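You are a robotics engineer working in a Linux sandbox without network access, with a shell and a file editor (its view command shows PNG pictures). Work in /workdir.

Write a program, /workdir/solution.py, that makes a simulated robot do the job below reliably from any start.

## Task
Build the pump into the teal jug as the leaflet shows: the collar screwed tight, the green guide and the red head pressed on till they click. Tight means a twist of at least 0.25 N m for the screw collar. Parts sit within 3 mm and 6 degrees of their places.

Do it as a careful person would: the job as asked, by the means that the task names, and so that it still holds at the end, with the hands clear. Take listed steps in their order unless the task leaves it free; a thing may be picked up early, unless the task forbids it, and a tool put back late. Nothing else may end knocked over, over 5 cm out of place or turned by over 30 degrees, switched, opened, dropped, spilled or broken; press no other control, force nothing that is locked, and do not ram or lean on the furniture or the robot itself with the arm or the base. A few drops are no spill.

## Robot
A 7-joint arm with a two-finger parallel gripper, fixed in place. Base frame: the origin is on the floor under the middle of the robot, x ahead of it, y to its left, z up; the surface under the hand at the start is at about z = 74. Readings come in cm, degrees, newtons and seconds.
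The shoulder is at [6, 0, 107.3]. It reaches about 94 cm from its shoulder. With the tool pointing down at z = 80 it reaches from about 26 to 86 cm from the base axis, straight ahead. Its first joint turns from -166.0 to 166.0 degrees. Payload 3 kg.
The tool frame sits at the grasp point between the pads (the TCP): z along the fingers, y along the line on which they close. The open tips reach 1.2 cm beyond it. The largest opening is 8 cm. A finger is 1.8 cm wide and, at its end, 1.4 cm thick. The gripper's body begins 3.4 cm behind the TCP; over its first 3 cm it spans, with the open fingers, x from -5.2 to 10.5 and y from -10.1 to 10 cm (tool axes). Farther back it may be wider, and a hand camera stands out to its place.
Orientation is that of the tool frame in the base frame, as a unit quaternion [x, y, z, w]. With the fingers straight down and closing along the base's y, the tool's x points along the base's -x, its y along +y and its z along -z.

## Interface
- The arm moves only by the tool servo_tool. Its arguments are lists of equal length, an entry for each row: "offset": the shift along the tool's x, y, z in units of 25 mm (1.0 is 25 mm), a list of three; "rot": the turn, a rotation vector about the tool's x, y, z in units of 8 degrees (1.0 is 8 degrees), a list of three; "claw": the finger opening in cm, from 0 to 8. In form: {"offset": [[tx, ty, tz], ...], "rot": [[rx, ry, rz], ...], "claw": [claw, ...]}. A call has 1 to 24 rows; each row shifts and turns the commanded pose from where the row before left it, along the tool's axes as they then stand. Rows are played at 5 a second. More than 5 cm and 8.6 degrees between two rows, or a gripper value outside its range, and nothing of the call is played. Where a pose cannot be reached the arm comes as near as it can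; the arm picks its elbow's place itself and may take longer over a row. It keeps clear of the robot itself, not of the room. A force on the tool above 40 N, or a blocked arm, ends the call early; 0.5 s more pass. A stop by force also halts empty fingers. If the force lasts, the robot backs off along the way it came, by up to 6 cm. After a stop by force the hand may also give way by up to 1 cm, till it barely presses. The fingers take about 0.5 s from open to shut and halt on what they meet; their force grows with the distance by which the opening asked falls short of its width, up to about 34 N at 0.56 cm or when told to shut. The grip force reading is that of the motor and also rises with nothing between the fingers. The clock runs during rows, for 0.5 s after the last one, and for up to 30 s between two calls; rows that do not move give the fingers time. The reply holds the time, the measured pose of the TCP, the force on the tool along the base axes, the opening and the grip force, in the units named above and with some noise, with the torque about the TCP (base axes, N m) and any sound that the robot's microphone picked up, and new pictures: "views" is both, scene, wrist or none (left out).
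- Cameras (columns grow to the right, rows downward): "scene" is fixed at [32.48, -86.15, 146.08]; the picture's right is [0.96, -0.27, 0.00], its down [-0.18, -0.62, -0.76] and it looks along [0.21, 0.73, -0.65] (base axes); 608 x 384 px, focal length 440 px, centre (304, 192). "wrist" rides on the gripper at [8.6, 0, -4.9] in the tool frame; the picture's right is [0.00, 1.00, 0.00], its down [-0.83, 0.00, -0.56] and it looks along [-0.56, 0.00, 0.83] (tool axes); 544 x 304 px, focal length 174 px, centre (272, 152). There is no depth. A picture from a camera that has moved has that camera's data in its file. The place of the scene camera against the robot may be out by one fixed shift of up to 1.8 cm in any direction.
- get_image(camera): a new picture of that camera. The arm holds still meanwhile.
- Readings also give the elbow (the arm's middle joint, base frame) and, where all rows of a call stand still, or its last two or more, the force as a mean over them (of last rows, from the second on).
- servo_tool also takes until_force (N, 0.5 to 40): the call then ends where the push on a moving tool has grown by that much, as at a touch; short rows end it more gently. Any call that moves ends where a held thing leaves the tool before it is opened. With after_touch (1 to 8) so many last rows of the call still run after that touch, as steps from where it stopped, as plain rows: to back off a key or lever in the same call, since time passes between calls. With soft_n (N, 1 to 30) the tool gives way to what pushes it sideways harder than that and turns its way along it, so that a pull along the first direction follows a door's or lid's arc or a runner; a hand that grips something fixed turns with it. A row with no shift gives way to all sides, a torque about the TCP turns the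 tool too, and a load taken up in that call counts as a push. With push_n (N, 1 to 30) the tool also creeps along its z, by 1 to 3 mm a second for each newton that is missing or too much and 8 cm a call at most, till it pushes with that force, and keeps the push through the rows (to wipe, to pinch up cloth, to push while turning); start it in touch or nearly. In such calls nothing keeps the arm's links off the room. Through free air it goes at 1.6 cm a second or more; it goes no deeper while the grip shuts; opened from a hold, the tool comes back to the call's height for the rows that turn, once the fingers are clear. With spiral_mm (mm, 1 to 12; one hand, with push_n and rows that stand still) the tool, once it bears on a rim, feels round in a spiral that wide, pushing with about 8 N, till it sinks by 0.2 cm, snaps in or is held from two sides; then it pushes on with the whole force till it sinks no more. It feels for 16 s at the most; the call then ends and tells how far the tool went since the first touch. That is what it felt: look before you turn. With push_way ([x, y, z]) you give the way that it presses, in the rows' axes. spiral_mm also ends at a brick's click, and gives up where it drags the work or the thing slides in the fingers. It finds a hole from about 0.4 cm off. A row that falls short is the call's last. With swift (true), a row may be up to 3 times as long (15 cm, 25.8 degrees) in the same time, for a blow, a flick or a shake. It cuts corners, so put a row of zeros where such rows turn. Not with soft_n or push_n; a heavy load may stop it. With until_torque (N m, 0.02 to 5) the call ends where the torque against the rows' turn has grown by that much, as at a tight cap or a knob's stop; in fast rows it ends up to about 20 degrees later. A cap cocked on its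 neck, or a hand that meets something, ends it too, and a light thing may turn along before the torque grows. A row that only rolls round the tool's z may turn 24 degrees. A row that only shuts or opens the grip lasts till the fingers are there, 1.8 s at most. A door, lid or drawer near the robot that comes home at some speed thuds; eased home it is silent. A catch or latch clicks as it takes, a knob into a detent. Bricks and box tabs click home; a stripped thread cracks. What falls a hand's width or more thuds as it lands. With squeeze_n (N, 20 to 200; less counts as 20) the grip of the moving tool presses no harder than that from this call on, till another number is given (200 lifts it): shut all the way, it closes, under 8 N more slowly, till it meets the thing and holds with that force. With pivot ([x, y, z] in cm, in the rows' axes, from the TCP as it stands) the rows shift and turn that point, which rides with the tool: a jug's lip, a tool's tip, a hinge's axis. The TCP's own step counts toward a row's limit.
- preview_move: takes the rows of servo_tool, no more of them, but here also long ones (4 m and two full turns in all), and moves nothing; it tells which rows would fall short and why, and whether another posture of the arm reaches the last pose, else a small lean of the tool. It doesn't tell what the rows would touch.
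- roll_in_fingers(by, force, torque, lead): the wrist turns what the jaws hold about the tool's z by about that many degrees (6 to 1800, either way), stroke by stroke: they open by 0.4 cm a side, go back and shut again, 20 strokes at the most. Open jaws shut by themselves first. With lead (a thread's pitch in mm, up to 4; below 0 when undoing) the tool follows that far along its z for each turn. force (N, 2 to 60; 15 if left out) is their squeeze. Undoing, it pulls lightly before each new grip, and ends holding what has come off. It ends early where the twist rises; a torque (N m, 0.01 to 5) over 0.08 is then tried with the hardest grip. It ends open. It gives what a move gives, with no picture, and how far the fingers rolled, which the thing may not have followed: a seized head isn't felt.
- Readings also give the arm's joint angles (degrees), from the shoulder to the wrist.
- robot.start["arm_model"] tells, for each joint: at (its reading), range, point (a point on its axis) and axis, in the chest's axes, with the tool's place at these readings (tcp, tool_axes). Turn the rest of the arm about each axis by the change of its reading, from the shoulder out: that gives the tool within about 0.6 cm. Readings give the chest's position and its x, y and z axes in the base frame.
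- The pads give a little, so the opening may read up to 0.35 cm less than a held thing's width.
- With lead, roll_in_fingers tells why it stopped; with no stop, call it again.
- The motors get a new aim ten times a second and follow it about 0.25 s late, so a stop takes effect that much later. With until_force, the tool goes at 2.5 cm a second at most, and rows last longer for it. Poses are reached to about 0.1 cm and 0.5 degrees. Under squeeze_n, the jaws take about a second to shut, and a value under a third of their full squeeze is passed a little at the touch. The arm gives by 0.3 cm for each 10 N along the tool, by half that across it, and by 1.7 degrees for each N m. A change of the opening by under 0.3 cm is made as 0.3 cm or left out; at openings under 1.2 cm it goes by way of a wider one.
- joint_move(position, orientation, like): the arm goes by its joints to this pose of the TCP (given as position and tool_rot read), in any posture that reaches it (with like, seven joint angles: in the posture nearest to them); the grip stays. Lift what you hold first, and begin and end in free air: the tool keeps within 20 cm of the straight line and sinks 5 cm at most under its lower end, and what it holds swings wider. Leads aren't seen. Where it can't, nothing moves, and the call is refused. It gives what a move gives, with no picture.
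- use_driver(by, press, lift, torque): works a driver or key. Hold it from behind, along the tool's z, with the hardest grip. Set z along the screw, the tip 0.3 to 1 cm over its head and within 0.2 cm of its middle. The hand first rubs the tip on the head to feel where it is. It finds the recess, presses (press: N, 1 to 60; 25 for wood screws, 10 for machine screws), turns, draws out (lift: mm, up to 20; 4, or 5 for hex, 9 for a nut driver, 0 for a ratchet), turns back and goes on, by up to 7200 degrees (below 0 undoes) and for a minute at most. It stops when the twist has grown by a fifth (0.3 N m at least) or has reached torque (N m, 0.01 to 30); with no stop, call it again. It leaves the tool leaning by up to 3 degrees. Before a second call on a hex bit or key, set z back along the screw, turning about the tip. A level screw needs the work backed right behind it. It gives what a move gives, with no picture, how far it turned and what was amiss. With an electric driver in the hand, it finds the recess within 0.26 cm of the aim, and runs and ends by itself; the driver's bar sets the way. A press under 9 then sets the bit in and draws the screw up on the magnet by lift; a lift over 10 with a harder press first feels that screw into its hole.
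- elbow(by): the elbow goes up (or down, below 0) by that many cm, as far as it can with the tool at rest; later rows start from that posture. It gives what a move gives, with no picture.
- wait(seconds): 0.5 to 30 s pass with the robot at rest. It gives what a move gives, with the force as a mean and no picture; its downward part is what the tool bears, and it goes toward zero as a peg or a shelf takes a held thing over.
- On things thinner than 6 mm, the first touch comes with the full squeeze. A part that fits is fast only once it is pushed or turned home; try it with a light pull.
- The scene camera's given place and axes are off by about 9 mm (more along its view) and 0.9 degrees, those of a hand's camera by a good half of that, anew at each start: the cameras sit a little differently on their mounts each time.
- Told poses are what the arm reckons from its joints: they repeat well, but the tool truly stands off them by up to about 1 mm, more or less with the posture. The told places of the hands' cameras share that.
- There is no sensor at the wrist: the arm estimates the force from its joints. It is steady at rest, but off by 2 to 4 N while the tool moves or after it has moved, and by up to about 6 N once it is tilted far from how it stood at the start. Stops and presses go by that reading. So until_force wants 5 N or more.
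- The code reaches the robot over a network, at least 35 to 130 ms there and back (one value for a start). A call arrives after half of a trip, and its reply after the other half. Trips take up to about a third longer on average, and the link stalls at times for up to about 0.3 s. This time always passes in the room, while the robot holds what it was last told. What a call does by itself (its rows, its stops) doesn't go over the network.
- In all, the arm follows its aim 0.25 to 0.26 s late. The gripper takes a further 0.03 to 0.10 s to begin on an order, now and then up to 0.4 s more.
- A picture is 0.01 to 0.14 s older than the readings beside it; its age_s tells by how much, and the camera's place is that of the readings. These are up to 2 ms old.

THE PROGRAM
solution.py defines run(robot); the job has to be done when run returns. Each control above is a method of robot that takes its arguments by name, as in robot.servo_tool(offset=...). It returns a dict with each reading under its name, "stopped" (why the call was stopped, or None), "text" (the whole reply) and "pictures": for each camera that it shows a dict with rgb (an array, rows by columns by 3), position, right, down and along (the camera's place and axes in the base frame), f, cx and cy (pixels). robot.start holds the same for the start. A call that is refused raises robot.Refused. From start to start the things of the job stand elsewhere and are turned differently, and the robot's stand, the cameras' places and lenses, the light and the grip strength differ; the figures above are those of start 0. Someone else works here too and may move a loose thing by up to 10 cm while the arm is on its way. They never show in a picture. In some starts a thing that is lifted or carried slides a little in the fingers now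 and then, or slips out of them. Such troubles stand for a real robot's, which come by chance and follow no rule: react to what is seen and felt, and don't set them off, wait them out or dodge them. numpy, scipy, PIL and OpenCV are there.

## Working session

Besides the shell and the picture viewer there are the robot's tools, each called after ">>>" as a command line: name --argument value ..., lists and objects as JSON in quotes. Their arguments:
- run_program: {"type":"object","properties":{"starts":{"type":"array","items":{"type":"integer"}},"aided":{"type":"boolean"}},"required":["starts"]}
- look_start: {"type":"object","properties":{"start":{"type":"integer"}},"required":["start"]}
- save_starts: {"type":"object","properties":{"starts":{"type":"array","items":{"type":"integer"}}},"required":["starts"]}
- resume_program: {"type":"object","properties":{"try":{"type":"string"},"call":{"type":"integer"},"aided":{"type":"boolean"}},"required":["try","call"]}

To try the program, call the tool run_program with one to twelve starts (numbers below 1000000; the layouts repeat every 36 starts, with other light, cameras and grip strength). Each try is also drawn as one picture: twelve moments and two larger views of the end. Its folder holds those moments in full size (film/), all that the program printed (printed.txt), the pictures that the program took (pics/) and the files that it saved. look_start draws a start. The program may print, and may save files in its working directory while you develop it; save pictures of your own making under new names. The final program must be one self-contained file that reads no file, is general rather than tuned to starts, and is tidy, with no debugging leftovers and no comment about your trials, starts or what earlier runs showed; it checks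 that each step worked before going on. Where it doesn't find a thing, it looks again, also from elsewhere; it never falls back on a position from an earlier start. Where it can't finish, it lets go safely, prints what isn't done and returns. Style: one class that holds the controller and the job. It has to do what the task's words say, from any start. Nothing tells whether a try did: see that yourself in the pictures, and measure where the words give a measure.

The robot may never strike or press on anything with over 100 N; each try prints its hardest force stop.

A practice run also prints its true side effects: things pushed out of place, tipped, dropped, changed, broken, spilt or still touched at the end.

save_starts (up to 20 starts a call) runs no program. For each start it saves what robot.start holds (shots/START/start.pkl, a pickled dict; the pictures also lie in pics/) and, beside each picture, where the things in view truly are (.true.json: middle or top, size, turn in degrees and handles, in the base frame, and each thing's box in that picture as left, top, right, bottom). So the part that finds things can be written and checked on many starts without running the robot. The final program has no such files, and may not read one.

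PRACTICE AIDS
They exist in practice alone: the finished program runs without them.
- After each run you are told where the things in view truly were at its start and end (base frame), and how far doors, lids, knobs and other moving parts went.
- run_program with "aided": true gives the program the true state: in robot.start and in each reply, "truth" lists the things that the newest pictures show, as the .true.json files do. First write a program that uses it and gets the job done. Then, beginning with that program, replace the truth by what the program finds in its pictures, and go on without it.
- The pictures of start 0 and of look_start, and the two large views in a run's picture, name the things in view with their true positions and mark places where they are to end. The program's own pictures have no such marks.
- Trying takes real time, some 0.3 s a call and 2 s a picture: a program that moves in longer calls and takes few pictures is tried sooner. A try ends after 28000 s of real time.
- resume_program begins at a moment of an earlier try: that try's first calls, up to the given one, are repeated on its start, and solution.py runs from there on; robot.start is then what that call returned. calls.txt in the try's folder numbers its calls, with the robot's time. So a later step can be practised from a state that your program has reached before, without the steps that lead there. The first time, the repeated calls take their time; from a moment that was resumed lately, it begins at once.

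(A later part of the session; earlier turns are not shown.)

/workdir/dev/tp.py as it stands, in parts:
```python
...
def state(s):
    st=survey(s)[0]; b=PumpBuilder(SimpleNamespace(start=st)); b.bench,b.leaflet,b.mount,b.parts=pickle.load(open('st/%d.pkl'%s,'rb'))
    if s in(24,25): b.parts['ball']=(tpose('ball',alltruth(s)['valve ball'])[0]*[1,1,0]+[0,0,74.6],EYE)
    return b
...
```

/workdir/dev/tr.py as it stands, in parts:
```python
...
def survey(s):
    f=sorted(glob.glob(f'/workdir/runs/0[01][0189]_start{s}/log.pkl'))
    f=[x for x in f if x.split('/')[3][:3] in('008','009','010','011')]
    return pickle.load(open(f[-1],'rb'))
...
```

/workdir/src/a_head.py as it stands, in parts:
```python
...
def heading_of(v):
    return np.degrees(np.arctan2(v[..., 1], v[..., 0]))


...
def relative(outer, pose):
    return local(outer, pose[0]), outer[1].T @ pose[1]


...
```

```bash
cd /workdir && cat solution.py; echo ------; cat dev/exp.py; echo ------; cat dev/ts3.py; echo ------; cat dev/ts1.py; echo -----; cat dev/tp.py; echo ----; cat dev/dg.py
```

```text
import sys
sys.path.insert(0,'/workdir/dev')
from exp import *
def run(robot):
    r,b=setup(robot); b.stack=[(2.4,14.4),(6,21)]; b.claw=0; b.parts={}
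    b.move(b.pose[0]+.6*UP,rest=2); say(b,'ease'); b.move(claw=5.5,rest=3); b.move(b.aim[0]+6*UP); shot(b,'e0'); tr(b)
    for k,h in enumerate((0,90)):
        A=tool_axes(h,20); go(b,N+[0,0,26]-A@[-3,0,4]*[1,1,0],A); shot(b,'e%d'%(k+1))
    tr(b,'head')
------
from pump import *
from rec import Rec
import pickle
from PIL import Image
np.set_printoptions(precision=2,suppress=True,linewidth=200)
TZ=73.93; N=np.array([61.934,9.849,TZ])
P=dict(ring=(55.844,-15.157),collar=(44.467,7.632),seal=(57.119,26.197),piston=(49.703,21.415),guide=(73.098,7.711),ball=(46.55,2.88),spring=(63.55,32.98),head=(61.88,-4.58))
def setup(robot):
    r=Rec(robot); st=pickle.load(open('/workdir/shots/10/start.pkl','rb')); st.update(robot.start); r.start=st
    b=PumpBuilder(r); b.bench=(N,EYE); b.claw=min(8,b.opening)
    for n,p in P.items(): b.parts[n]=(np.array([*p,TZ]),turn(UP,-173 if n=='head' else 0))
    R=turn(UP,3.03)@turn(EYE[1],83.8); b.parts['barrel']=(np.array([43.175,31.258,75.264])-6.6*R[:,2],R)
    return r,b
def say(b,tag):
    o=b.reply; t=o['text']; extra=[l for l in t.split('\n') if not any(l.startswith(k) for k in('t:','position','tool_rot','wrist_force','moment','opening','grip_force','joint ang','elbow','chest','truth','joints allow','mean force'))]
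    print('%3d'%b.robot.n,tag,b.pose[0]-N,'F',np.array(o['wrist_force']),'M',np.array(o['moment']),'op',o['opening'],o['grip_force'],' | '.join(extra)[:330])
def shot(b,name):
    p=b.snap(); Image.fromarray(p.rgb.astype('uint8')).save(name+'.png'); pickle.dump(p,open(name+'.pkl','wb')); return p
def go(b,pos,axes):
    j,ok=b.solve(np.array([pos]),axes[None]); assert ok[0],('unreachable',pos); assert b.arm_clearance(j)[0]>1; b.travel((np.array(pos),axes),j[0])
def best_heading(b,name,z,op,pref=0):
    hs=np.arange(-90,181,10.); ax=tool_axes(hs,0*hs); pos=np.tile(b.parts[name][0]+z*UP,(len(hs),1))
    g=b.clearance(np.vstack([HAND,finger_balls(op)]),pos,ax,skip=name); k=np.argmax(np.minimum(g,1.5)-abs(hs-pref)/500); print(name,'heading',hs[k],'gap %.2f'%g[k]); return hs[k]
def pick(b,name,z,w,sq=20,h=None):
    op=w+1.4; h=best_heading(b,name,z,op) if h is None else h; pos=b.parts[name][0]+z*UP; b.move(claw=op,rest=1)
    go(b,pos+4*UP,tool_axes(h)); shot(b,name+'_0'); b.move(pos,step=1.5,rest=1); b.move(claw=0,squeeze_n=sq,rest=4); say(b,name+' gripped'); b.parts.pop(name)
    b.held=SimpleNamespace(name=name,pose=(np.array([0,0,z]),np.diag([-1.,1,-1]))); shot(b,name+'_1'); b.move(pos+5*UP,step=2); say(b,'lifted'); assert b.opening>.5,'lost'; return h
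def press(b,n,rows=10,**k):
    b.read(b.robot.servo_tool(offset=[[0,0,0]]*rows,rot=[[0,0,0]]*rows,claw=[b.claw]*rows,push_n=n,views='none',**k)); b.aim=b.pose; say(b,'press %g'%n)
def over(b,z,h): go(b,N+z*UP,tool_axes(h)); b.move(N+z*UP,tool_axes(h),rest=1); assert b.opening>.5,'lost'
def tr(b,only=None):
    for t in b.robot.log[-1][2].get('truth',[]):
        if np.hypot(t['centre'][0]-61.8,t['centre'][1]-10)<3 and (not only or any(o in t['name'] for o in only.split())): print('     ',t['name'],t['centre'],t['tilt'],t['yaw'],t['foot_top_z'])
def probe(b,zs,h,lim=15):
    for z in zs:
        b.move(N+z*UP,tool_axes(h),rest=3); print('%.1f'%z,b.pose[0]-N,b.reply.get('mean force',b.reply['wrist_force']),b.reply['moment'],b.reply.get('heard',''))
        if b.reply.get('mean force',b.reply['wrist_force'])[2]>lim: return False
    return True
def roll(b,**k):
    b.read(b.robot.roll_in_fingers(**k)); b.aim=b.pose; say(b,'roll %s'%k); print('    heading %.1f'%wrap(heading_of(b.pose[1][:,1])-90),[x for x in b.reply if x not in('text','t','position','tool_rot','wrist_force','moment','opening','grip_force','joint angles','elbow')])
def orbit(b,h0,h1,pitch,z,contact,dz=0,step=6,**k):
    n=int(np.ceil(abs(h1-h0)/step)); A=tool_axes(h0,pitch); up=UP@A
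    b.read(b.robot.servo_tool(offset=[(up*dz/n/2.5).tolist()]*n,rot=[(up*(h1-h0)/n/8).tolist()]*n,claw=[b.claw]*n,pivot=list(map(float,contact)),views='none',**k)); b.aim=b.pose
    h=wrap(heading_of(b.pose[1][:,1])-90); c=b.pose[0]+b.pose[1]@contact-N; say(b,'orbit to %.0f %s'%(h,c)); return h
def stage(b,name,z,w,to):
    O=grid(np.arange(-180,180,10),np.arange(-45,30,7.5),[-8,0,8]); ax=tool_axes(*O.T); pos=b.parts[name][0]+z*UP-ax@[0,0,.5]; op=w+1.2
    balls=np.vstack([HAND,finger_balls(op)]); g=b.clearance(balls,pos,ax,skip=name); hh=b.height(balls,pos,ax); j,ok=b.solve(pos,ax); ag=b.arm_clearance(j)
    good=ok&(g>.3)&(hh>.05)&(ag>1.5); assert good.any(); k=np.argmin(np.where(good,abs(O[:,1]),1e9)); print('stage',good.sum(),O[k],g[k],hh[k],ag[k])
    b.move(claw=op); b.travel((pos[k]+3*UP,ax[k]),j[k]); b.move(pos[k],step=1.5,rest=1); b.move(claw=0,squeeze_n=20,rest=4); say(b,'gripped'); p=b.parts.pop(name)
    b.held=SimpleNamespace(name=name,pose=((p[0]-pos[k])@ax[k],ax[k].T@p[1])); b.move(pos[k]+5*UP); q=np.array([*to,TZ]); go(b,pos[k]-p[0]+q+2*UP,ax[k]); b.move(pos[k]-p[0]+q+.03*UP,step=1,rest=1); b.move(claw=op,rest=3); b.held=None; b.parts[name]=(q,p[1]); b.move(b.aim[0]+4*UP)
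------
from ts1 import *
import pickle
NAMES=dict(seal='neck seal',piston='pump piston',guide='stem guide',ring='dose ring',head='pump head',collar='screw collar',barrel='pump barrel',spring='pump spring',ball='valve ball')
def tpose(n,t):
    if n=='barrel': R=turn(UP,t['yaw']-90)@turn(EYE[1],t['tilt']); return np.array(t['centre'])-6.6*R[:,2],R
    R=turn(UP,t['yaw']); p=np.array([*t['centre'][:2],t['foot_top_z'][0] if 'foot_top_z' in t else 74])
    return (p-2.05*R[:,0] if n=='head' else p),R
def perr(n,p,t):
    q=tpose(n,t); e=place(p,middle_of(n))-place(q,middle_of(n)); a=np.degrees(np.arccos(np.clip(p[1][:,2]@q[1][:,2],-1,1)))
    if n=='head': a=np.linalg.norm(turn_between(p[1],q[1]))
    return e,a
def prep(s):
    b,sc,P=replay(s)
    b.locate_bench([sc]); seen=b.bench; b.locate_bench(P[:1]); sc.camera=compose(b.bench,relative(seen,sc.camera)); b.locate_leaflet([sc,P[0]])
    b.bench,d=b.locate(P,BENCH_MARKS,np.array([[*b.bench[0][:2],heading_of(b.bench[1][:,0])]]),True); b.locate_leaflet(P); b.parts['neck']=b.bench
    ps,sh=b.fit({'neck':b.bench},P,{'neck':[.2,.2,.03,.001,.001,.001]},calibrate=True,reaches=(4,3,3,2,2,1.5)); b.bench=b.parts['neck']=ps['neck']; b.nsh=sh['neck']
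    return b,P
if __name__=='__main__':
  for s in range(*map(int,sys.argv[1:])):
    b,P=prep(s); T=alltruth(s); t0=time.time(); out=[]
    for n in NAMES:
        q=b.find(n,P); q='%.2f+%.2f'%q[2:]
        if n in b.parts and NAMES[n] in T: e,a=perr(n,b.parts[n],T[NAMES[n]]); out.append('%s %s %.1f/%.0f%s'%(n[:3],q,np.linalg.norm(e),a,'!!' if np.linalg.norm(e)>.6 or (a>8 and n!='barrel') else ''))
        else: out.append('%s %s MISS'%(n[:3],q))
    m0=b.mount.copy(); use={n:p for n,p in b.parts.items() if n not in('spring','ball')}
    ps,sh=b.fit(use,P,{n:resting_freedom(p) for n,p in use.items()},calibrate=True); b.parts.update(ps)
    pickle.dump((b.bench,b.leaflet,b.mount,b.parts),open('st/%d.pkl'%s,'wb'))
    print(s,'%.2f'%b.nsh,b.mount-m0,' | '.join(o for o in out if '!' in o or 'MISS' in o or o[:3] in('spr','bal')),'%.0fs'%(time.time()-t0),flush=True)
------
import sys,time
from pump import *
from tr import *
np.set_printoptions(precision=2,suppress=True,linewidth=200)
def replay(s):
    st,log=survey(s); b=PumpBuilder(SimpleNamespace(start=st)); sc=b.picture(st['pictures']['scene'],'scene'); P=[]
    for n,k,o in log:
        if n=='get_image':
            if 'wrist' in o['pictures']: P.append(b.picture(o['pictures']['wrist']))
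        elif isinstance(o,dict): b.read(o)
    return b,sc,P
def err(pose,t): return np.append(pose[0][:2]-t['centre'][:2],wrap(heading_of(pose[1][:,0])-t['yaw']-90))
if __name__=='__main__':
  for s in range(*map(int,sys.argv[1:])):
    t0=time.time(); b,sc,P=replay(s); T=alltruth(s); j=T['teal quart jug']; L=T['pump leaflet']
    a=b.locate_bench([sc]); e0=err(b.bench,j); c=b.locate_bench(P[:1]); e1=err(b.bench,j)
    l=b.locate_leaflet(P[:1]); f=lambda:err((place(b.leaflet,[9,0,0]),b.leaflet[1]),L); e2=f()
    b.bench,d=b.locate(P,BENCH_MARKS,np.array([[*b.bench[0][:2],heading_of(b.bench[1][:,0])]]),True); l2=b.locate_leaflet(P)
    print(s,'%.2f'%a,e0,'%.2f'%c,e1,'%.2f'%d,err(b.bench,j),b.mount[:3],'| %.2f'%l,e2,'%.2f'%l2,f(),'%.1fs'%(time.time()-t0))
-----
from tv import *
def state(s):
    st=survey(s)[0]; b=PumpBuilder(SimpleNamespace(start=st)); b.bench,b.leaflet,b.mount,b.parts=pickle.load(open('st/%d.pkl'%s,'rb'))
    if s in(24,25): b.parts['ball']=(tpose('ball',alltruth(s)['valve ball'])[0]*[1,1,0]+[0,0,74.6],EYE)
    return b
def desc(b,n,g):
    gap=b.hand_gaps(g.opening,g.pose[0][None],g.pose[1][None],skip=n)[0]
    return '%s(%d c%.1f g%.1f%s)'%(n[:3],g.kind[0],g.cost,gap,' T' if g.kind[4]<1 else '')
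if __name__=='__main__':
  for s in range(*map(int,sys.argv[1:])):
    b=state(s); out=[]; t0=time.time()
    for n in STEPS:
        g=b.direct_grasp(n)
        if g: out.append(desc(b,n,g) if g.cost>3.5+(n=='barrel')*5 else '.')
        else:
            g=b.staging_grasp(n); out.append('STAGE '+desc(b,n,g) if g else 'NONE %s %s'%(n,local(b.bench,b.parts[n][0]).round()[:2]))
        b.parts[n]=(b.bench[0]+UP*(COLLAR_HOME if n=='collar' else STEPS[n].seat),EYE); b.seated.append(n)
    print(s,' '.join(out),'%.0fs'%(time.time()-t0),flush=True)
----
from tp import *
def search(b,n,stations,yaws,rolls,loose=True):
    pose=b.parts[n]; keep=dict(b.parts)
    if not loose: b.parts={k:v for k,v in keep.items() if k in b.seated or k==n}
    hs=np.concatenate([heading_of(pose[1][:,2])+np.array(yaws)+d for d in(0,180)]) if n=='barrel' else np.arange(-180,180,10)
    res=[]
    for s,w in stations:
        O=grid(hs,np.arange(-55,40,5),rolls,[.3,.6,.8],[0,-.4,.4] if n=='ball' else [0]); h,p,r,low,aside=O.T
        ax0=tool_axes(h,p); ax=turn(UP,h)@turn(EYE[0],r)@tool_axes(0*h,p)
        pad=.3*UP-low[:,None]*ax0[:,2]+aside[:,None]*np.cross(ax0[:,2],EYE[1]); pos=place(pose,s*UP)-np.einsum('nij,nj->ni',ax,pad)
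        g=b.hand_gaps(w+.7,pos,ax,skip=n); k=np.flatnonzero((g>0)&(abs(pad[:,0])<.62)&(pad[:,2]<.95))
        if not len(k): res.append('s%.1f:room0'%s); continue
        j,ok=b.solve(pos[k],ax[k]); ag=b.arm_clearance(j); good=k[ok&(ag>1)]
        if len(good):
            i=good[np.argmin(abs(r[good])+.01*abs(p[good])-g[good])]; res.append('s%.1f:%d[h%.0f p%.0f r%.0f g%.1f]'%(s,len(good),wrap(h[i]-heading_of(pose[0]-b.shoulder)),p[i],r[i],g[i]))
        else: res.append('s%.1f:room%d,ik%d'%(s,len(k),ok.sum()))
    b.parts=keep; return ' '.join(res)
cases=dict(barrel=[0,2,6,7,11,13,14,17,18,20,23,29,31,34],ball=[1,12,24,25],spring=[6],seal=[17],ring=[4,7,22,24,25,32],collar=[8],guide=[10,22])
if __name__=='__main__':
 for n in sys.argv[1:]:
  for s in cases[n]:
    b=state(s)
    for m in STEPS:
        if m==n or m=='piston': break
        b.parts[m]=(b.bench[0]+UP*STEPS[m].seat,EYE); b.seated.append(m)
    st=[(1,.82),(3.5,.82),(7,2.55),(8.5,2.55),(10.2,2.55),(11.6,3.72),(12.9,2.55)] if n=='barrel' else [(STEPS[n].stations[0],STEPS[n].width)]
    print(n,s,search(b,n,st,[0],np.arange(-25,26,5))); print('    alone',search(b,n,st,[0],np.arange(-25,26,5),False),flush=True)
```

```bash
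cd /workdir && ls runs | tail -40; ls runs/030*; cat runs/030*/calls.txt | tail -20; cat dev/rec.py dev/lay.py dev/sh.py; ls shots | head -50; ls src_old
```

```text
010_start15
010_start16
010_start17
010_start18
010_start19
010_start20
010_start21
010_start22
010_start6
011_start23
011_start24
011_start25
011_start26
011_start27
011_start28
011_start29
011_start30
011_start31
011_start32
011_start33
011_start34
012_start10
013_start10
014_start10
015_start10
016_start10
017_start10
018_start10
019_start10
020_start10
021_start10
022_start10
023_start10
024_start10
025_start10
026_start10
027_start10
028_start10
029_start10
030_start10
calls.txt
e0.pkl
e0.png
e1.pkl
e1.png
e2.pkl
e2.png
film
film.png
pics
printed.txt
solution.py
324 445.3 s servo_tool
325 445.4 s get_image
326 446.8 s servo_tool
327 448.2 s servo_tool
328 449.5 s servo_tool
329 450.9 s servo_tool
330 452.2 s servo_tool
331 453.6 s servo_tool
332 454.9 s servo_tool
333 456.3 s servo_tool
334 457.6 s servo_tool
335 457.7 s get_image
336 458.9 s servo_tool
337 460.8 s servo_tool
338 461.8 s servo_tool
339 461.8 s get_image
340 465.9 s joint_move
341 466.0 s get_image
342 469.8 s joint_move
343 469.8 s get_image
import pickle, time, numpy as np
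class Rec:
    """records calls and replies"""
    def __init__(s,robot): s._r=robot; s.start=robot.start; s.Refused=robot.Refused; s.log=[]; s.t0=time.time(); s.n=0
    def __getattr__(s,name):
        f=getattr(s._r,name)
        def call(**kw):
            s.n+=1
            try: o=f(**kw)
            except s.Refused as e: s.log.append((name,kw,e.args[0] if e.args else '')); print('  REFUSED',name,e); raise
            s.log.append((name,kw,o)); return o
        return call
    def save(s): pickle.dump((dict(s.start),s.log),open('log.pkl','wb')); print('real %.0f s'%(time.time()-s.t0))
from tp import *
ims=[]
for s in map(int,sys.argv[1:]):
    b=state(s); G=place(b.bench,grid(np.arange(28,-22,-.2),np.arange(44,-22,-.2),[.9])); im=np.full((len(G),3),255,np.uint8)
    im[b.fixture_distance(G-.6*UP)<0]=(225,205,170); im[b.fixture_distance(G)<0]=(170,130,70); im[b.fixture_distance(G+5*UP)<0]=(60,130,130)
    r=np.linalg.norm((G-b.shoulder)[:,:2],axis=1); im[np.abs(r-72)<.12]=(200,0,200)
    col=dict(seal=(255,120,0),piston=(0,0,255),guide=(0,180,0),ring=(200,200,0),head=(220,0,0),collar=(0,0,0),barrel=(150,150,150),spring=(0,200,255),ball=(255,0,255))
    for n,c in col.items():
        for z in (-.3,.6): im[part_distance(n,local(b.parts[n],G+z*UP))<0]=c
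    im=im.reshape(250,330,3).copy(); cv2.putText(im,'%d h%.0f'%(s,heading_of(b.bench[1][:,0])-heading_of(b.bench[0]-b.shoulder)),(3,240),0,.6,(0,0,0),1); ims.append(np.pad(im,((1,1),(1,1),(0,0))))
sheet(ims,'m.png',cols=5)
import sys,glob
from u import *
d=sorted(glob.glob('/workdir/runs/'+sys.argv[1]+'*'))[-1]
names=sys.argv[2].split(',')
ps=[p for n in names for p in sorted(glob.glob(f'{d}/{n}*.png'))]
print([p.split('/')[-1] for p in ps])
crop=tuple(map(int,sys.argv[3].split(','))) if len(sys.argv)>3 else (152,124,392,304)
ims=[(255*(np.array(Image.open(p).convert('RGB').crop(crop))/255.)**.7).astype('uint8') for p in ps]
sheet(ims,'m.png',cols=int(sys.argv[5]) if len(sys.argv)>5 else 4,scale=float(sys.argv[4]) if len(sys.argv)>4 else 1.6)
0
1
10
11
12
13
14
15
16
17
18
19
2
20
21
22
23
24
25
26
27
28
29
3
30
31
32
33
34
35
4
5
6
7
8
9
a_head.py
b_parts.py
c_arm.py
d_survey0.py
```

View /workdir/start0/pics/000_scene.png

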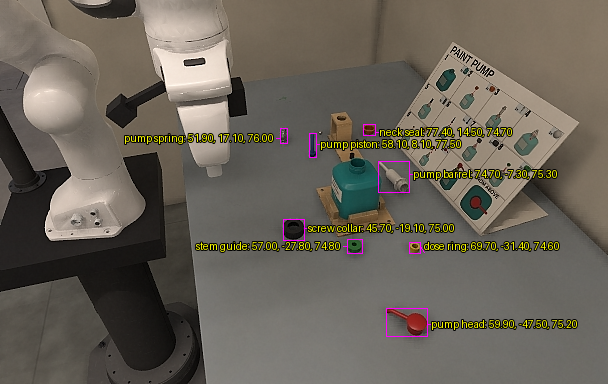

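```bash
cd /workdir && cat dev/tr.py dev/u.py dev/tv.py dev/vis.py dev/old.py; cat src_old/d_survey0.py | tail -40; ls runs/01[2-9]*/*.png runs/02*/*.png | grep -v film | tr '\n' ' '
```

```text
import pickle,glob,numpy as np
def survey(s):
    f=sorted(glob.glob(f'/workdir/runs/0[01][0189]_start{s}/log.pkl'))
    f=[x for x in f if x.split('/')[3][:3] in('008','009','010','011')]
    return pickle.load(open(f[-1],'rb'))
def alltruth(s):
    st,log=survey(s); T={}
    for o in [st]+[l[2] for l in log]:
        if isinstance(o,dict):
            t=o.get('truth') or []
            for x in (t['things'] if isinstance(t,dict) else t): T[x['name']]=x
    return T
if __name__=='__main__':
    for s in (10,0):
        for n,t in alltruth(s).items(): print(s,n,t['centre'],t['yaw'],t['tilt'],t['size'])
import json,pickle,numpy as np
from PIL import Image
def load(s): return pickle.load(open(f'/workdir/shots/{s}/start.pkl','rb'))
def truth(s):
    T={}
    for c in('scene','wrist'):
        for t in json.load(open(f'/workdir/shots/{s}/pics/000_{c}.true.json'))['things']: T[t['name']]=t
    return T
def ray(p,u,v):
    d=np.array(p['along'])+np.array(p['right'])*(u-p['cx'])/p['f']+np.array(p['down'])*(v-p['cy'])/p['f']
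    return np.array(p['position']),d/np.linalg.norm(d)
def onz(p,u,v,z):
    o,d=ray(p,u,v); return o+d*(z-o[2])/d[2]
def proj(p,X):
    d=np.asarray(X,float)-np.array(p['position']); z=d@np.array(p['along'])
    return np.stack([p['cx']+p['f']*(d@np.array(p['right']))/z,p['cy']+p['f']*(d@np.array(p['down']))/z],-1)
def pic(path):
    p=json.load(open(path.replace('.png','.json'))); p['rgb']=np.array(Image.open(path).convert('RGB')); return p
def sheet(paths,out,cols=3,scale=1,crop=None):
    ims=[Image.open(p).convert('RGB') if isinstance(p,str) else Image.fromarray(p) for p in paths]
    if crop: ims=[m.crop(crop) for m in ims]
    ims=[m.resize((int(m.width*scale),int(m.height*scale)),Image.BICUBIC) for m in ims]
    w=max(m.width for m in ims);h=max(m.height for m in ims)
    W=Image.new('RGB',(w*cols,h*((len(ims)+cols-1)//cols)))
    for i,m in enumerate(ims): W.paste(m,(w*(i%cols),h*(i//cols)))
    W.save(out)
from ts3 import *
from vis import *
def restore(s):
    b,sc,P=replay(s); b.bench,b.leaflet,b.mount,b.parts=pickle.load(open('st/%d.pkl'%s,'rb')); b.remount(P,b.mount); return b,P
if __name__=='__main__':
  ims=[]
  for a in sys.argv[1:]:
    s,n=a.split(':'); b,P=restore(int(s)); tr=n.endswith('T'); n=n.rstrip('T')
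    pose=tpose(n,alltruth(int(s))[NAMES[n]]) if tr else b.parts[n]; at=place(pose,middle_of(n))
    ims.append(label(overlay(bestview(b,P,at),[] if tr else [(n,pose)],at,dict(barrel=120,head=100).get(n,50),260),a+str(local(b.bench,at).round()[:2])))
  sheet(ims,'m.png',cols=6)
from pump import *
from u import sheet
def overlay(p,things,at,size=60,out=300,gamma=.75):
    c=project(p,at); x0,y0=(c-size/2).round().astype(int); k=out/size
    im=cv2.warpAffine((255*(p.rgb/255)**gamma).astype('uint8'),np.array([[k,0,-x0*k],[0,k,-y0*k]]),(out,out),flags=cv2.INTER_CUBIC)
    for n,pose in things:
        for u,v in (project(p,place(pose,outline(n,local(pose,p.camera[0]))[0]))-[x0,y0])*k: cv2.circle(im,(int(round(u)),int(round(v))),1,(255,0,255),-1)
    return im
def bestview(b,P,at,n='seal',k=0):
    w=[sample(b.open_ground(p,'seal'),project(p,at+part_points('seal'))).mean()/np.linalg.norm(at-p.camera[0]) for p in P]
    return P[np.argsort(w)[::-1][k]]
def label(im,t): cv2.putText(im,t,(3,14),0,.5,(0,255,0),1); return im
from ts3 import *
from vis import *
import json
from u import pic
st=pickle.load(open('../shots/10/start.pkl','rb')); b=PumpBuilder(SimpleNamespace(start=st))
b.bench,b.leaflet,b.mount,b.parts=pickle.load(open('st/10.pkl','rb')); b.mount=np.array([-.686,.048,.289,.19,-.19,.1])
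b.greys['wrist']=table_grey([o for n,k,o in survey(10)[1] if n=='get_image'][0]['pictures']['wrist']['rgb'].astype('f'))
def old(run,name):
    d='../runs/%s_start10/%s'%(run,name)
    if run=='005':
        p=pic(d+'.png'); b.pose=(np.array(p['tcp']),np.array(p['R'])); b.opening=8; return b.picture(p)
    o=pickle.load(open(d+'.pkl','rb')); b.pose=o.tool; b.opening=o.opening
    return b.picture(dict(rgb=o.rgb,position=o.position,right=o.axes[:,0],down=o.axes[:,1],along=o.axes[:,2],f=o.f,cx=o.centre[0]+.5,cy=o.centre[1]+.5))
if __name__=='__main__':
    P=[old('005','head_a'),old('005','head_b'),old('028','head_0'),old('005','ring_a')]
    pose,sh=b.refine('head',b.parts['head'],P[:2]); print(pose[0],sh,b.bench[0])
    ims=[overlay(p,[('head',pose)],place(pose,[1.5,0,1.2]),sz,520) for p,sz in zip(P[:3],(140,180,130))]
    P=[old('005','guide_a'),old('027','guide_0'),old('027','guide_1')]
    pose,sh=b.refine('guide',b.parts['guide'],P[:1]); ims.append(overlay(P[0],[('guide',pose)],place(pose,[0,0,1]),70,520))
    b.parts.pop('guide'); print(b.find('guide',P[1:2])); pose=b.parts['guide']
    ims+=[overlay(p,[('guide',pose)],place(pose,[0,0,1]),90,520) for p in P[1:]]
    sheet(ims,'m.png',cols=3)

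    # ---------------------------------------------------------------- cameras

    def picture(self, data):
        """A picture with the camera's told place and the tool's pose."""
        axes = np.stack([data["right"], data["down"], data["along"]], 1)
        return SimpleNamespace(rgb=np.asarray(data["rgb"], np.float32), position=np.array(data["position"], float),
                               axes=Rotation.from_matrix(axes).as_matrix(), f=data["f"],
                               centre=np.array([data["cx"], data["cy"]]) - 0.5, tool=self.pose, opening=self.opening)

    def snap(self, camera="wrist"):
        reply = self.robot.get_image(camera=camera)
        if "position" in reply:
            self.read(reply)
        return self.picture(reply["pictures"][camera])

    def view(self, target, distance, heading, slant=0.0):
        """Takes a picture of a point from about that distance, heading and slant; None if there is no way to."""
        options = grid(heading + np.arange(-165, 181, 15), np.arange(-20, 56, 8), [distance, distance + 5])
        axes = tool_axes(options[:, 0], options[:, 1] - 26)
        rays = axes @ unit(np.array([-0.44, 0, 0.9]))
        positions = target - rays * options[:, 2:] - axes @ CAMERA_IN_TOOL
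        balls = self.tool_balls()
        gaps = np.minimum(self.clearance(balls, positions, axes), self.height(balls, positions, axes))
        sight = target - rays[:, None] * np.arange(1.5, distance, 1.0)[:, None]
        free = (gaps > 2.2) & (self.fixture_distance(sight).min(1) > 0.3)
        costs = np.abs(options[:, 0] - heading) / 2 + np.abs(options[:, 1] - slant) + 4 * (options[:, 2] - distance)
        index, joints = self.first_reachable(positions, axes, np.where(free, costs, np.inf))
        if index is None:
            return None
        self.travel((positions[index], axes[index]), joints)
        self.move(rest=1)
        return self.snap()
runs/012_start10/barrel_0.png runs/012_start10/barrel_1.png runs/012_start10/barrel_2.png runs/012_start10/seal_0.png runs/012_start10/seal_1.png runs/012_start10/seal_2.png runs/012_start10/seal_3.png runs/012_start10/seal_4.png runs/012_start10/seal_5.png runs/012_start10/seal_6.png runs/013_start10/ball_0.png runs/013_start10/ball_1.png runs/013_start10/ball_2.png runs/013_start10/ball_3.png runs/013_start10/barrel_3.png runs/013_start10/barrel_4.png runs/013_start10/barrel_5.png runs/013_start10/barrel_6.png runs/013_start10/barrel_7.png runs/013_start10/piston_0.png runs/013_start10/piston_1.png runs/013_start10/piston_2.png runs/013_start10/piston_3.png runs/013_start10/piston_4.png runs/013_start10/spring_0.png runs/013_start10/spring_1.png runs/013_start10/spring_2.png runs/013_start10/spring_3.png runs/015_start10/ball_0.png runs/015_start10/ball_1.png runs/015_start10/ball_2.png runs/015_start10/ball_3.png runs/015_start10/barrel_3.png runs/015_start10/barrel_4.png runs/015_start10/barrel_5.png runs/015_start10/barrel_6.png runs/015_start10/barrel_7.png runs/015_start10/piston_0.png runs/015_start10/piston_1.png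 runs/015_start10/piston_2.png runs/015_start10/piston_3.png runs/015_start10/piston_4.png runs/015_start10/spring_0.png runs/015_start10/spring_1.png runs/015_start10/spring_2.png runs/015_start10/spring_3.png runs/016_start10/c2.png runs/016_start10/c3.png runs/016_start10/collar_0.png runs/016_start10/collar_1.png runs/016_start10/p1.png runs/016_start10/p2.png runs/017_start10/c4.png runs/017_start10/c5.png runs/018_start10/c0.png runs/018_start10/c1.png runs/018_start10/c2.png runs/018_start10/c3.png runs/020_start10/c1.png runs/020_start10/c2.png runs/020_start10/c3.png runs/020_start10/c4.png runs/021_start10/c0.png runs/021_start10/c1.png runs/021_start10/c2.png runs/021_start10/c3.png runs/021_start10/c4.png runs/023_start10/g2.png runs/023_start10/guide_0.png runs/023_start10/guide_1.png runs/025_start10/g2.png runs/025_start10/g3.png runs/025_start10/g4.png runs/025_start10/guide_0.png runs/025_start10/guide_1.png runs/026_start10/a0.png runs/026_start10/a1.png runs/026_start10/a2.png runs/026_start10/a3.png runs/027_start10/g2.png runs/027_start10/g3.png runs/027_start10/guide_0.png runs/027_start10/guide_1.png runs/028_start10/g4.png runs/028_start10/head_0.png runs/028_start10/head_1.png runs/028_start10/r2.png runs/028_start10/r3.png runs/028_start10/r4.png runs/028_start10/ring_0.png runs/028_start10/ring_1.png runs/029_start10/h2.png runs/029_start10/h3.png runs/029_start10/head_0.png runs/029_start10/head_1.png 
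```

```bash
cd /workdir && for r in 012 015 021 022 027 028 029; do echo "=== $r"; sed -n '4,$p' runs/${r}_start10/solution.py | cut -c1-420; done; for r in 022 027 029; do echo "=== $r"; cut -c1-260 runs/${r}_start10/printed.txt | head -40; done
```

```text
=== 012
def run(robot):
    r,b=setup(robot)
    pick(b,'seal',2.0,3.7)
    over(b,12.2+2.0+2.5,0); shot(b,'seal_2')
    b.move(N+(12.2+2.0-.5)*UP,step=.3,until_force=6); say(b,'down'); shot(b,'seal_3')
    press(b,10); press(b,20); shot(b,'seal_4')
    b.move(claw=5,rest=2); b.held=None; b.move(b.aim[0]+4*UP); b.move(claw=1.9,rest=2); shot(b,'seal_5')
    b.move(N+(13.7+1.2-.6)*UP,step=.3,until_force=6); say(b,'touch'); press(b,15); press(b,28); b.move(b.aim[0]+4*UP); shot(b,'seal_6')
    # barrel
    p,R=b.parts['barrel']; op=4.6
    ax=tool_axes(183.03,26); pos=p+R[:,2]*10.3
    print('gap',b.clearance(np.vstack([HAND,finger_balls(op)]),pos[None],ax[None],skip='barrel'),b.height(np.vstack([HAND,finger_balls(op)]),pos[None],ax[None]), R[:,2]@ax)
    b.move(claw=op); go(b,pos+4*UP,ax); shot(b,'barrel_0'); b.move(pos,step=1.5,rest=1); b.move(claw=0,squeeze_n=40,rest=4); say(b,'barrel gripped'); b.parts.pop('barrel')
    b.held=SimpleNamespace(name='barrel',pose=((p-pos)@ax,ax.T@R)); shot(b,'barrel_1'); b.move(pos+15*UP,step=2); say(b,'lifted'); shot(b,'barrel_2')
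=== 015
def run(robot):
    r,b=setup(robot); b.claw=0; b.parts.pop('seal'); p,R=b.parts.pop('barrel')
    ax=tool_axes(183.03,26); pos=p+R[:,2]*10.3; hp,hR=(p-pos)@ax,ax.T@R
    b.held=SimpleNamespace(name='barrel',pose=(hp,hR)); b.stack=[(1.9,13.7)]
    B=tool_axes(0,-57.8)
    tip=lambda z:N+z*UP-B@hp
    shot(b,'barrel_3')
    b.move(tip(10),B,step=1.5,until_force=8); say(b,'in'); b.move(tip(5.2),B,step=1,until_force=8); say(b,'in'); shot(b,'barrel_4')
    b.move(claw=4.2,rest=4); say(b,'let go'); shot(b,'barrel_5'); b.held=None; b.move(b.aim[0]+5*UP); b.stack=[(1.9,14),(1.3,15.5)]
    b.move(claw=1.4); over(b,20,0); shot(b,'barrel_6')
    b.move(N+(15.45+1.2-.6)*UP,step=.3,until_force=6); say(b,'touch'); press(b,15); press(b,25); b.move(b.aim[0]+4*UP); shot(b,'barrel_7')
    pick(b,'ball',1.35,1.3); over(b,17.2,0); shot(b,'ball_2'); b.move(claw=2.2,rest=4); say(b,'drop'); b.held=None; b.move(b.aim[0]+8*UP+[8.6,0,0]); shot(b,'ball_3')
    pick(b,'spring',4.1,1.85); over(b,15.45+4.1+1,0); shot(b,'spring_2'); b.move(N+17.1*UP,step=.4,until_force=6); say(b,'down'); b.move(claw=2.6,rest=4); say(b,'drop'); b.held=None; b.move(b.aim[0]+8*UP+[8.6,0,0]); shot(b,'spring_3')
    pick(b,'piston',6.0,1.0); over(b,15.45+6+1,0); shot(b,'piston_2'); b.move(N+17*UP,step=.3,until_force=6); say(b,'down'); shot(b,'piston_3'); b.move(claw=2.6,rest=4); say(b,'drop'); b.held=None; b.move(b.aim[0]+4*UP); shot(b,'piston_4')
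    for t in r.log[-1][2]['truth']: print(t['name'],t['centre'],t['tilt'],t['foot_top_z'])
=== 021
def run(robot):
    r,b=setup(robot); b.stack=[(1.9,14),(1.3,15.5),(.6,20)]; b.claw=0
    for n in('seal','barrel','ball','spring','piston','collar'): b.parts.pop(n)
    C=np.array([.3,0,.4]); pitch=-35
    down=(-UP@tool_axes(0,pitch)).tolist(); h=110
    for stroke in range(5):
        for k in range(4):
            h=orbit(b,h,max(h-60,-110),pitch,0,C,step=7,push_n=7,push_way=down,until_torque=.5)
            if b.reply['stopped']: break
        stop=b.reply['stopped']
        z=(b.pose[0]+b.pose[1]@C-N)[2]
        b.move(claw=6,rest=3); shot(b,'c%d'%stroke); tr(b,'collar jug')
        if stop: break
        A=tool_axes(h,pitch); b.move(N+(z+.03)*UP-A@C,A)
        h=orbit(b,h,-30,pitch,0,C,step=8);h=orbit(b,h,120,pitch,0,C,step=8); A=tool_axes(120,pitch); b.move(N+z*UP-A@C,A); b.move(claw=0,squeeze_n=30,rest=3); h=120
=== 022
def yaws(b):
    b.snap(); return [(t['name'][-6:],t['yaw'],t['centre']) for t in b.robot.log[-1][2]['truth'] if 'jug' in t['name'] or 'collar' in t['name']]
def run(robot):
    r,b=setup(robot); b.stack=[(1.9,14),(1.3,15.5),(.6,20)]; b.claw=0
    for n in('seal','barrel','ball','spring','piston','collar'): b.parts.pop(n)
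    C=np.array([.3,0,.4]); pitch=-35
    for k,h in enumerate(np.arange(120,70,-2.5)):
        A=tool_axes(h,pitch); b.move(N+13.85*UP-A@C,A,rest=3); b.aim=(N+13.85*UP-A@C,A)
        print(h,'%.1f'%wrap(heading_of(b.pose[1][:,1])-90),b.reply['moment'],np.round(b.reply['mean force']),b.opening,b.reply.get('heard',''),yaws(b) if k%2==0 else '')
    b.move(claw=6,rest=3); print(b.reply['moment'],yaws(b))
=== 027
def run(robot):
    r,b=setup(robot); b.stack=[(2.4,14.4),(1.3,15.5),(.6,20)]; b.claw=4.6
    for n in('seal','barrel','ball','spring','piston','collar'): b.parts.pop(n)
    b.parts['guide']=(np.array([48.15,20.07,TZ]),EYE)
    pick(b,'guide',2.1,3.2,sq=30); over(b,19.7+2.1+1,0); shot(b,'g2'); tr(b,'guide piston')
    if probe(b,np.arange(22.0,19,-.4),0,12): probe(b,np.arange(18.5,15.6,-.25),0,28)
    shot(b,'g3'); tr(b,'guide piston')
=== 028
def run(robot):
    r,b=setup(robot); b.stack=[(2.4,14.4),(1.6,16.4),(.6,20)]; b.claw=0
    for n in('seal','barrel','ball','spring','piston','collar','guide'): b.parts.pop(n)
    b.move(b.pose[0]+.1*UP,claw=4.5,rest=3); b.move(b.aim[0]+6*UP); shot(b,'g4'); tr(b,'guide piston')
    pick(b,'ring',1.45,2.1); over(b,19.7+1.45+1,0); shot(b,'r2'); tr(b,'ring')
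    probe(b,np.arange(21.2,17.5,-.4),0,10); shot(b,'r3'); tr(b,'ring'); b.move(b.pose[0],claw=3.5,rest=3); b.held=None; b.move(b.aim[0]+6*UP); shot(b,'r4'); tr(b,'ring piston')
    h=pick(b,'head',1.6,3.6,sq=30,h=7); H=h+(-95+173)
    print(H); over(b,19.7+1.6+1.5,H); shot(b,'h2'); tr(b,'head')
    probe(b,np.arange(21.5,18.5,-.25),H,24); shot(b,'h3'); tr(b,'head piston')
=== 029
def run(robot):
    r,b=setup(robot); b.stack=[(2.4,14.4),(1.6,16.4),(1.05,17.6),(.6,20)]; b.claw=3.5
    for n in('seal','barrel','ball','spring','piston','collar','guide','ring'): b.parts.pop(n)
    for pos,h in (([50,0,100],30),([62,10,100],-40),([70,-20,101],100)):
        A=tool_axes(h); j=b.solve(np.array([pos],float),A[None])[0][0]; b.swing(j); e=[b.pose[0]-pos]
        for k in range(2): b.move(rest=2); e.append(b.pose[0]-pos)
        b.move(b.aim[0]-5*UP,rest=1); e.append(b.pose[0]-pos+5*UP); b.move(b.aim[0]+5*UP,rest=1); e.append(b.pose[0]-pos); print(np.array(e).tolist().__repr__()[:0],np.array(e).ravel())
    hs=np.array([-30,-20,20,30,40,50,140,150.]); ax=tool_axes(hs,0*hs); pos=np.tile(b.parts['head'][0]+1.9*UP,(len(hs),1))
    g=b.clearance(np.vstack([HAND,finger_balls(5)]),pos,ax,skip='head'); print(g); h=hs[g.argmax()]; assert g.max()>.4
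    h=pick(b,'head',1.9,3.6,sq=30,h=h); H=wrap(h+(-95+173)-40)+40
    print(H); over(b,19.7+1.9+1.5,H); shot(b,'h2'); tr(b,'head')
    probe(b,np.arange(21.8,18.5,-.25),H,24); shot(b,'h3'); tr(b,'head piston')
=== 022
120.0 120.1 [0.04, 0.02, -0.04] [-2. -0.  3.] 4.59  [('collar', -19.0, [61.8, 10.0, 87.4]), ('rt jug', -94.0, [61.8, 10.0, 81.0])]
117.5 117.8 [0.03, 0.0, -0.05] [-4.  0.  2.] 4.59  
115.0 115.9 [-0.17, -0.06, 0.21] [-4.  1.  1.] 4.55  [('collar', -20.0, [61.8, 10.0, 87.4]), ('rt jug', -95.0, [61.8, 10.0, 81.0])]
112.5 113.5 [0.01, 0.34, 0.28] [-3. -0.  2.] 4.55  
110.0 111.3 [0.05, 0.51, 0.28] [-2.  0.  2.] 4.55  [('collar', -22.0, [61.8, 10.0, 87.4]), ('rt jug', -95.0, [61.8, 10.0, 81.0])]
107.5 109.0 [0.02, 0.27, 0.72] [-4.  1.  2.] 4.59  
105.0 106.0 [0.07, -0.29, 0.48] [-4. -1.  3.] 4.62  [('collar', -24.0, [61.8, 10.0, 87.4]), ('rt jug', -95.0, [61.8, 10.0, 81.0])]
102.5 103.7 [0.04, -0.25, 0.57] [-4. -3.  2.] 4.62  
100.0 101.0 [-0.1, -0.27, 0.65] [-4. -3.  2.] 4.66  [('collar', -25.0, [61.8, 10.0, 87.4]), ('rt jug', -95.0, [61.8, 10.0, 81.0])]
97.5 98.4 [-0.18, -0.28, 0.55] [-3. -3.  2.] 4.66  
95.0 95.9 [0.02, 0.14, 0.66] [-5. -2.  2.] 4.66  [('collar', -26.0, [61.8, 10.0, 87.4]), ('rt jug', -95.0, [61.8, 10.0, 81.0])]
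92.5 93.4 [0.01, 0.6, 0.29] [-3. -2.  2.] 4.66  
90.0 90.8 [-0.03, 0.3, 0.19] [-4.  1.  1.] 4.66  [('collar', -26.0, [61.8, 10.0, 87.4]), ('rt jug', -95.0, [61.8, 10.0, 81.0])]
87.5 88.3 [-0.09, -0.46, 0.49] [-6.  2.  1.] 4.66  
85.0 85.7 [-0.27, -0.03, 0.05] [-5.  3.  1.] 4.62  [('collar', -26.0, [61.8, 10.0, 87.4]), ('rt jug', -95.0, [61.8, 10.0, 81.0])]
82.5 83.0 [-0.17, -0.34, 0.11] [-2.  4. -0.] 4.59  
80.0 80.5 [0.04, -0.14, 0.2] [-4.  5.  0.] 4.55  [('collar', -26.0, [61.8, 10.0, 87.4]), ('rt jug', -95.0, [61.8, 10.0, 81.0])]
77.5 78.8 [-0.11, 0.1, 0.54] [-3.  5. -1.] 4.55  
75.0 76.1 [0.1, 0.21, 0.47] [-6.  4. -0.] 4.59  [('collar', -26.0, [61.8, 10.0, 87.4]), ('rt jug', -95.0, [61.8, 10.0, 81.0])]
72.5 73.8 [-0.13, 0.15, 0.87] [-5.  4.  1.] 4.59  
[-0.09, 0.24, 0.02] [('collar', -27.0, [61.8, 10.0, 87.4]), ('rt jug', -95.0, [61.8, 10.0, 81.0])]
=== 027
guide heading 0.0 gap 4.35
  5 guide gripped [-13.82  10.17   2.05] F [-2.1  1.9  4.4] M [-0.38 -0.02  0.05] op 3.07 29.0 
  7 lifted [-13.82  10.19   7.08] F [0.  1.1 1.1] M [-0.1   0.19  0.14] op 3.07 29.1 
      pump piston [61.8, 10.0, 90.2] 0 92.0 [86.7, 93.7]
      stem guide [61.9, 9.9, 95.6] 0 -107.0 [94.7, 96.4]
22.0 [ 0.06 -0.05 22.  ] [-0.42, 3.67, 2.81] [-0.32, 0.18, 0.08] 
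21.6 [ 0.06 -0.03 21.58] [-1.19, 2.83, 2.51] [-0.21, 0.14, 0.22] 
21.2 [ 0.07 -0.05 21.15] [0.03, 2.18, 1.97] [-0.12, 0.23, 0.31] 
20.8 [ 0.06 -0.02 20.74] [0.56, 1.54, 2.43] [-0.04, 0.21, 0.31] 
20.4 [ 0.06 -0.02 20.36] [0.09, 2.09, 2.71] [-0.08, 0.12, 0.26] 
20.0 [ 0.07 -0.02 19.95] [-0.02, 2.51, 1.82] [-0.14, 0.09, 0.3] 
19.6 [ 0.07 -0.03 19.56] [-1.37, 2.18, 2.19] [-0.09, -0.06, 0.21] 
19.2 [ 0.07 -0.01 19.12] [-1.29, 0.95, 2.47] [-0.01, 0.02, 0.25] 
18.5 [ 0.06  0.01 18.52] [-0.49, 1.32, 1.84] [0.01, 0.15, 0.12] 
18.2 [ 0.07 -0.01 18.27] [-0.79, 1.09, 0.84] [0.03, 0.06, 0.1] 
18.0 [ 0.05 -0.01 17.94] [-1.39, 0.67, 1.11] [-0.02, -0.05, 0.09] 
17.8 [ 0.06  0.   17.74] [-1.06, 1.4, 1.82] [-0.12, 0.01, 0.11] 
17.5 [ 0.08 -0.04 17.5 ] [-0.58, 1.27, 1.4] [0.0, 0.13, 0.18] 
17.2 [ 0.08 -0.02 17.24] [-0.36, 2.14, 1.33] [-0.09, 0.19, 0.23] 
17.0 [ 0.04  0.03 17.16] [-2.71, 2.93, 5.45] [-0.03, 0.19, 0.27] 
16.8 [ 0.02  0.03 16.84] [-3.01, 3.82, 4.12] [-0.17, 0.12, 0.24] 
16.5 [ 0.03  0.04 16.83] [-4.55, 3.55, 9.71] [-0.17, 0.15, 0.24] 
16.2 [ 0.04  0.05 16.83] [-6.34, 3.21, 13.84] [-0.17, 0.17, 0.23] 
16.0 [ 0.06  0.05 16.51] [-6.43, 2.88, 23.62] [-0.16, 0.05, 0.21] snap
15.8 [ 0.06  0.05 16.51] [-5.15, 2.95, 16.29] [-0.2, 0.12, 0.21] 
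      pump piston [61.9, 10.0, 90.1] 1 92.0 [86.6, 93.7]
      stem guide [61.8, 10.0, 89.5] 0 -104.0 [88.7, 90.4]
=== 029
 [-0.01 -0.02 -0.02  0.04 -0.04  0.    0.04 -0.04  0.   -0.01  0.01  0.    0.03  0.    0.01]
 [ 0.04 -0.04 -0.02  0.02 -0.06 -0.01  0.02 -0.06 -0.02  0.02 -0.07  0.02 -0.01 -0.05  0.06]
 [0.01 0.   0.05 0.01 0.01 0.06 0.01 0.01 0.05 0.03 0.01 0.   0.02 0.02 0.  ]
[-0.36 -0.76 -0.76 -0.35  0.58  1.94  0.55 -0.36]
 20 head gripped [ -0.03 -14.43   1.93] F [-0.6  1.2  1.5] M [0.07 0.04 0.1 ] op 3.48 27.2 stops so far: 1, the hardest at 63 N
 22 lifted [ -0.06 -14.43   6.98] F [0.1 2.  1.1] M [-0.11  0.3  -0.1 ] op 3.48 27.0 stops so far: 1, the hardest at 63 N
128.0
      pump head [61.8, 7.8, 96.4] 1 -96.0 [95.2, 97.6]
21.8 [-0.   -0.01 21.86] [0.08, 2.74, 2.18] [-0.36, 0.14, 0.15] 
21.6 [ 0.03 -0.02 21.65] [0.6, 2.69, 2.27] [-0.32, 0.26, 0.19] 
21.3 [ 0.03 -0.03 21.54] [-0.56, 3.13, 6.82] [-0.35, 0.24, 0.19] 
21.1 [ 0.06 -0.02 21.53] [-1.37, 2.98, 10.73] [-0.34, 0.26, 0.19] 
20.8 [ 0.05 -0.02 20.97] [0.9, 2.02, 15.51] [-0.19, 0.24, 0.25] 
20.6 [ 0.07  0.   20.9 ] [0.38, 1.67, 19.15] [-0.15, 0.31, 0.26] 
20.3 [ 0.06 -0.02 20.41] [-0.11, 1.39, 20.11] [-0.21, 0.27, 0.16] snap
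20.1 [ 0.08 -0.03 20.4 ] [-0.72, 1.35, 23.89] [-0.21, 0.27, 0.16] 
19.8 [ 0.1   0.03 20.35] [-2.7, 0.03, 34.66] [-0.21, 0.21, 0.16] 
      pump head [61.8, 7.9, 93.7] 4 -96.0 [92.2, 95.1]
```

```bash
cd /workdir/dev && cat > q1.py <<'E'
from tp import *
R=[]
for s in range(35):
    b=state(s); l=relative(b.bench,b.leaflet); R.append([*l[0][:2],heading_of(l[1][:,0]),np.linalg.norm((b.bench[0]-b.shoulder)[:2]),*b.mount])
R=np.array(R); print(R.min(0),R.max(0),R.std(0),sep='\n')
st,log=survey(3)
for n,k,o in log[:6]:
    print(n,{a:b for a,b in k.items()} if n!='servo_tool' else '', [x for x in o] if isinstance(o,dict) else o)
print(log[1][2]['text'][:900])
for s in (0,3,10,22,30): 
    st=survey(s)[0]; print(st['position'],st['chest position'])
E
OMP_NUM_THREADS=1 python q1.py; grep -rh "stop" ../runs/*/printed.txt | cut -c100-420 | sed 's/.*op [0-9.]* [0-9.]*//' | sort | uniq -c | sort -rn | head -20
```

```text
[  9.28  -9.21 -17.84  55.71  -0.81  -0.41  -0.98  -0.61  -0.87  -0.59]
[22.08 11.5  11.82 74.32  0.61  0.73  1.6   0.64  0.76  0.93]
[2.38 5.87 6.61 5.39 0.32 0.27 0.59 0.31 0.33 0.34]
joint_move {'position': [54.592528447679214, 14.083070088042227, 102.77284698956893], 'like': [15.685708339224327, -1.23461108648054, -0.01332740895764678, 125.5153182944827, 1.7334703279366046, 61.53791282074394, 13.843682235821179], 'orientation': [-0.00798319674599277, 0.9985976247988232, -0.00041838161303725703, -0.05233428391302604]} ['stopped', 'text', 't', 'position', 'tool_rot', 'wrist_force', 'moment', 'opening', 'grip_force', 'joint angles', 'elbow', 'chest position', 'chest axes', 'truth', 'pictures']
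servo_tool  ['stopped', 'text', 't', 'position', 'tool_rot', 'wrist_force', 'mean force', 'moment', 'opening', 'grip_force', 'joint angles', 'elbow', "joints allow a turn about the tool's z of", 'chest position', 'chest axes', 'truth', 'pictures']
get_image {'camera': 'wrist'} ['stopped', 'text', 'taken', 'truth', 'pictures']
joint_move {'position': [49.89281899407423, -20.042146418603068, 92.17264455883864], 'like': [-21.11320467169953, 11.99566334445817, -0.6375491841444674, 124.14987371194177, -8.9492976112162, 64.60927309072768, -17.090119584054236], 'orientation': [-0.005521055310620072, 0.9816116570373697, -0.0010731844380448639, -0.19080597734811194]} ['stopped', 'text', 't', 'position', 'tool_rot', 'wrist_force', 'moment', 'opening', 'grip_force', 'joint angles', 'elbow', 'chest position', 'chest axes', 'truth', 'pictures']
servo_tool  ['stopped', 'text', 't', 'position', 'tool_rot', 'wrist_force', 'mean force', 'moment', 'opening', 'grip_force', 'joint angles', 'elbow', "joints allow a turn about the tool's z of", 'chest position', 'chest axes', 'truth', 'pictures']
get_image {'camera': 'wrist'} ['stopped', 'text', 'taken', 'truth', 'pictures']
t: 4.8
position: [54.55, 14.1, 102.79]
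tool_rot: [-0.006, 0.999, -0.001, -0.052]
wrist_force: [-0.5, -0.6, -0.1]
mean force: [-0.61, -0.64, 0.04]
moment: [0.29, -0.01, -0.14]
opening: 8.0
grip_force: 0.0
joint angles: [20.1, -1.3, -4.4, 125.6, 1.6, 61.5, 14.2]
elbow: [13.21, 2.0, 139.1]
joints allow a turn about the tool's z of: [100.0, -220.0]
chest position: [-0.02, 0.01, 107.29]
chest axes: [[1.0, 0.0, 0.0], [0.0, 1.0, 0.0], [0.0, 0.0, 1.0]]
[30.6, -37.63, 113.62] [0.0, -0.01, 107.31]
[35.76, 40.69, 112.84] [-0.02, 0.01, 107.29]
[52.73, -14.16, 106.36] [0.0, -0.0, 107.3]
[50.51, 1.69, 106.47] [0.01, -0.01, 107.28]
[48.61, 1.07, 107.57] [-0.01, 0.0, 107.31]
     12 
      2 the force on the tool changed by as much as was asked; the commanded pose now lies on the row's line, as far along as the tool got
      1 ut the tool's z of: [150.0, -250.0] | stopped in row 9: the force on the tool changed by as much as was asked; the commanded pose now lies on the row's line, as far along as the tool got
      1 urn about the tool's z of: [150.0, -250.0] | stopped in row 7: the force on the tool changed by as much as was asked; the commanded pose now lies on the row's line, as far along as the tool got
      1 the hardest at 79 N
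      1 t on something, up to 6 N | hardest press of base, trunk or arm so far: 42 N | stops so far: 1
      1 so far: 3, the hardest at 63 N
      1 rm leant on something, up to 10 N | hardest press of base, trunk or arm so far: 42 N | stops so far: 1
      1 r: 1, the hardest at 63 N
      1 p_force', 'joint angles', 'elbow', "joints allow a turn about the tool's z of", 'chest position', 'chest axes', 'truth', 'pictures'])
      1 p 4.55 27.4 stopped in row 3: the torque grew by the amount asked; the commanded pose is now the measured one
      1 nd 0.0 degrees; no clear posture reaches the last pose from here)', 'would fall short': 'row 1 (row 1: the arm is stretched; short by 10.0 cm and 0.0 degrees; no clear posture reaches the last pose from here)', 'pictures': {}}
      1 he force on the tool changed by as much as was asked; the commanded pose now lies on the row's line, as far along as the tool got
      1 1, the hardest at 63 N
      1 , the hardest at 63 N
      1  the hardest at 63 N
      1  so far: 1, the hardest at 63 N
      1  far: 1, the hardest at 63 N
```

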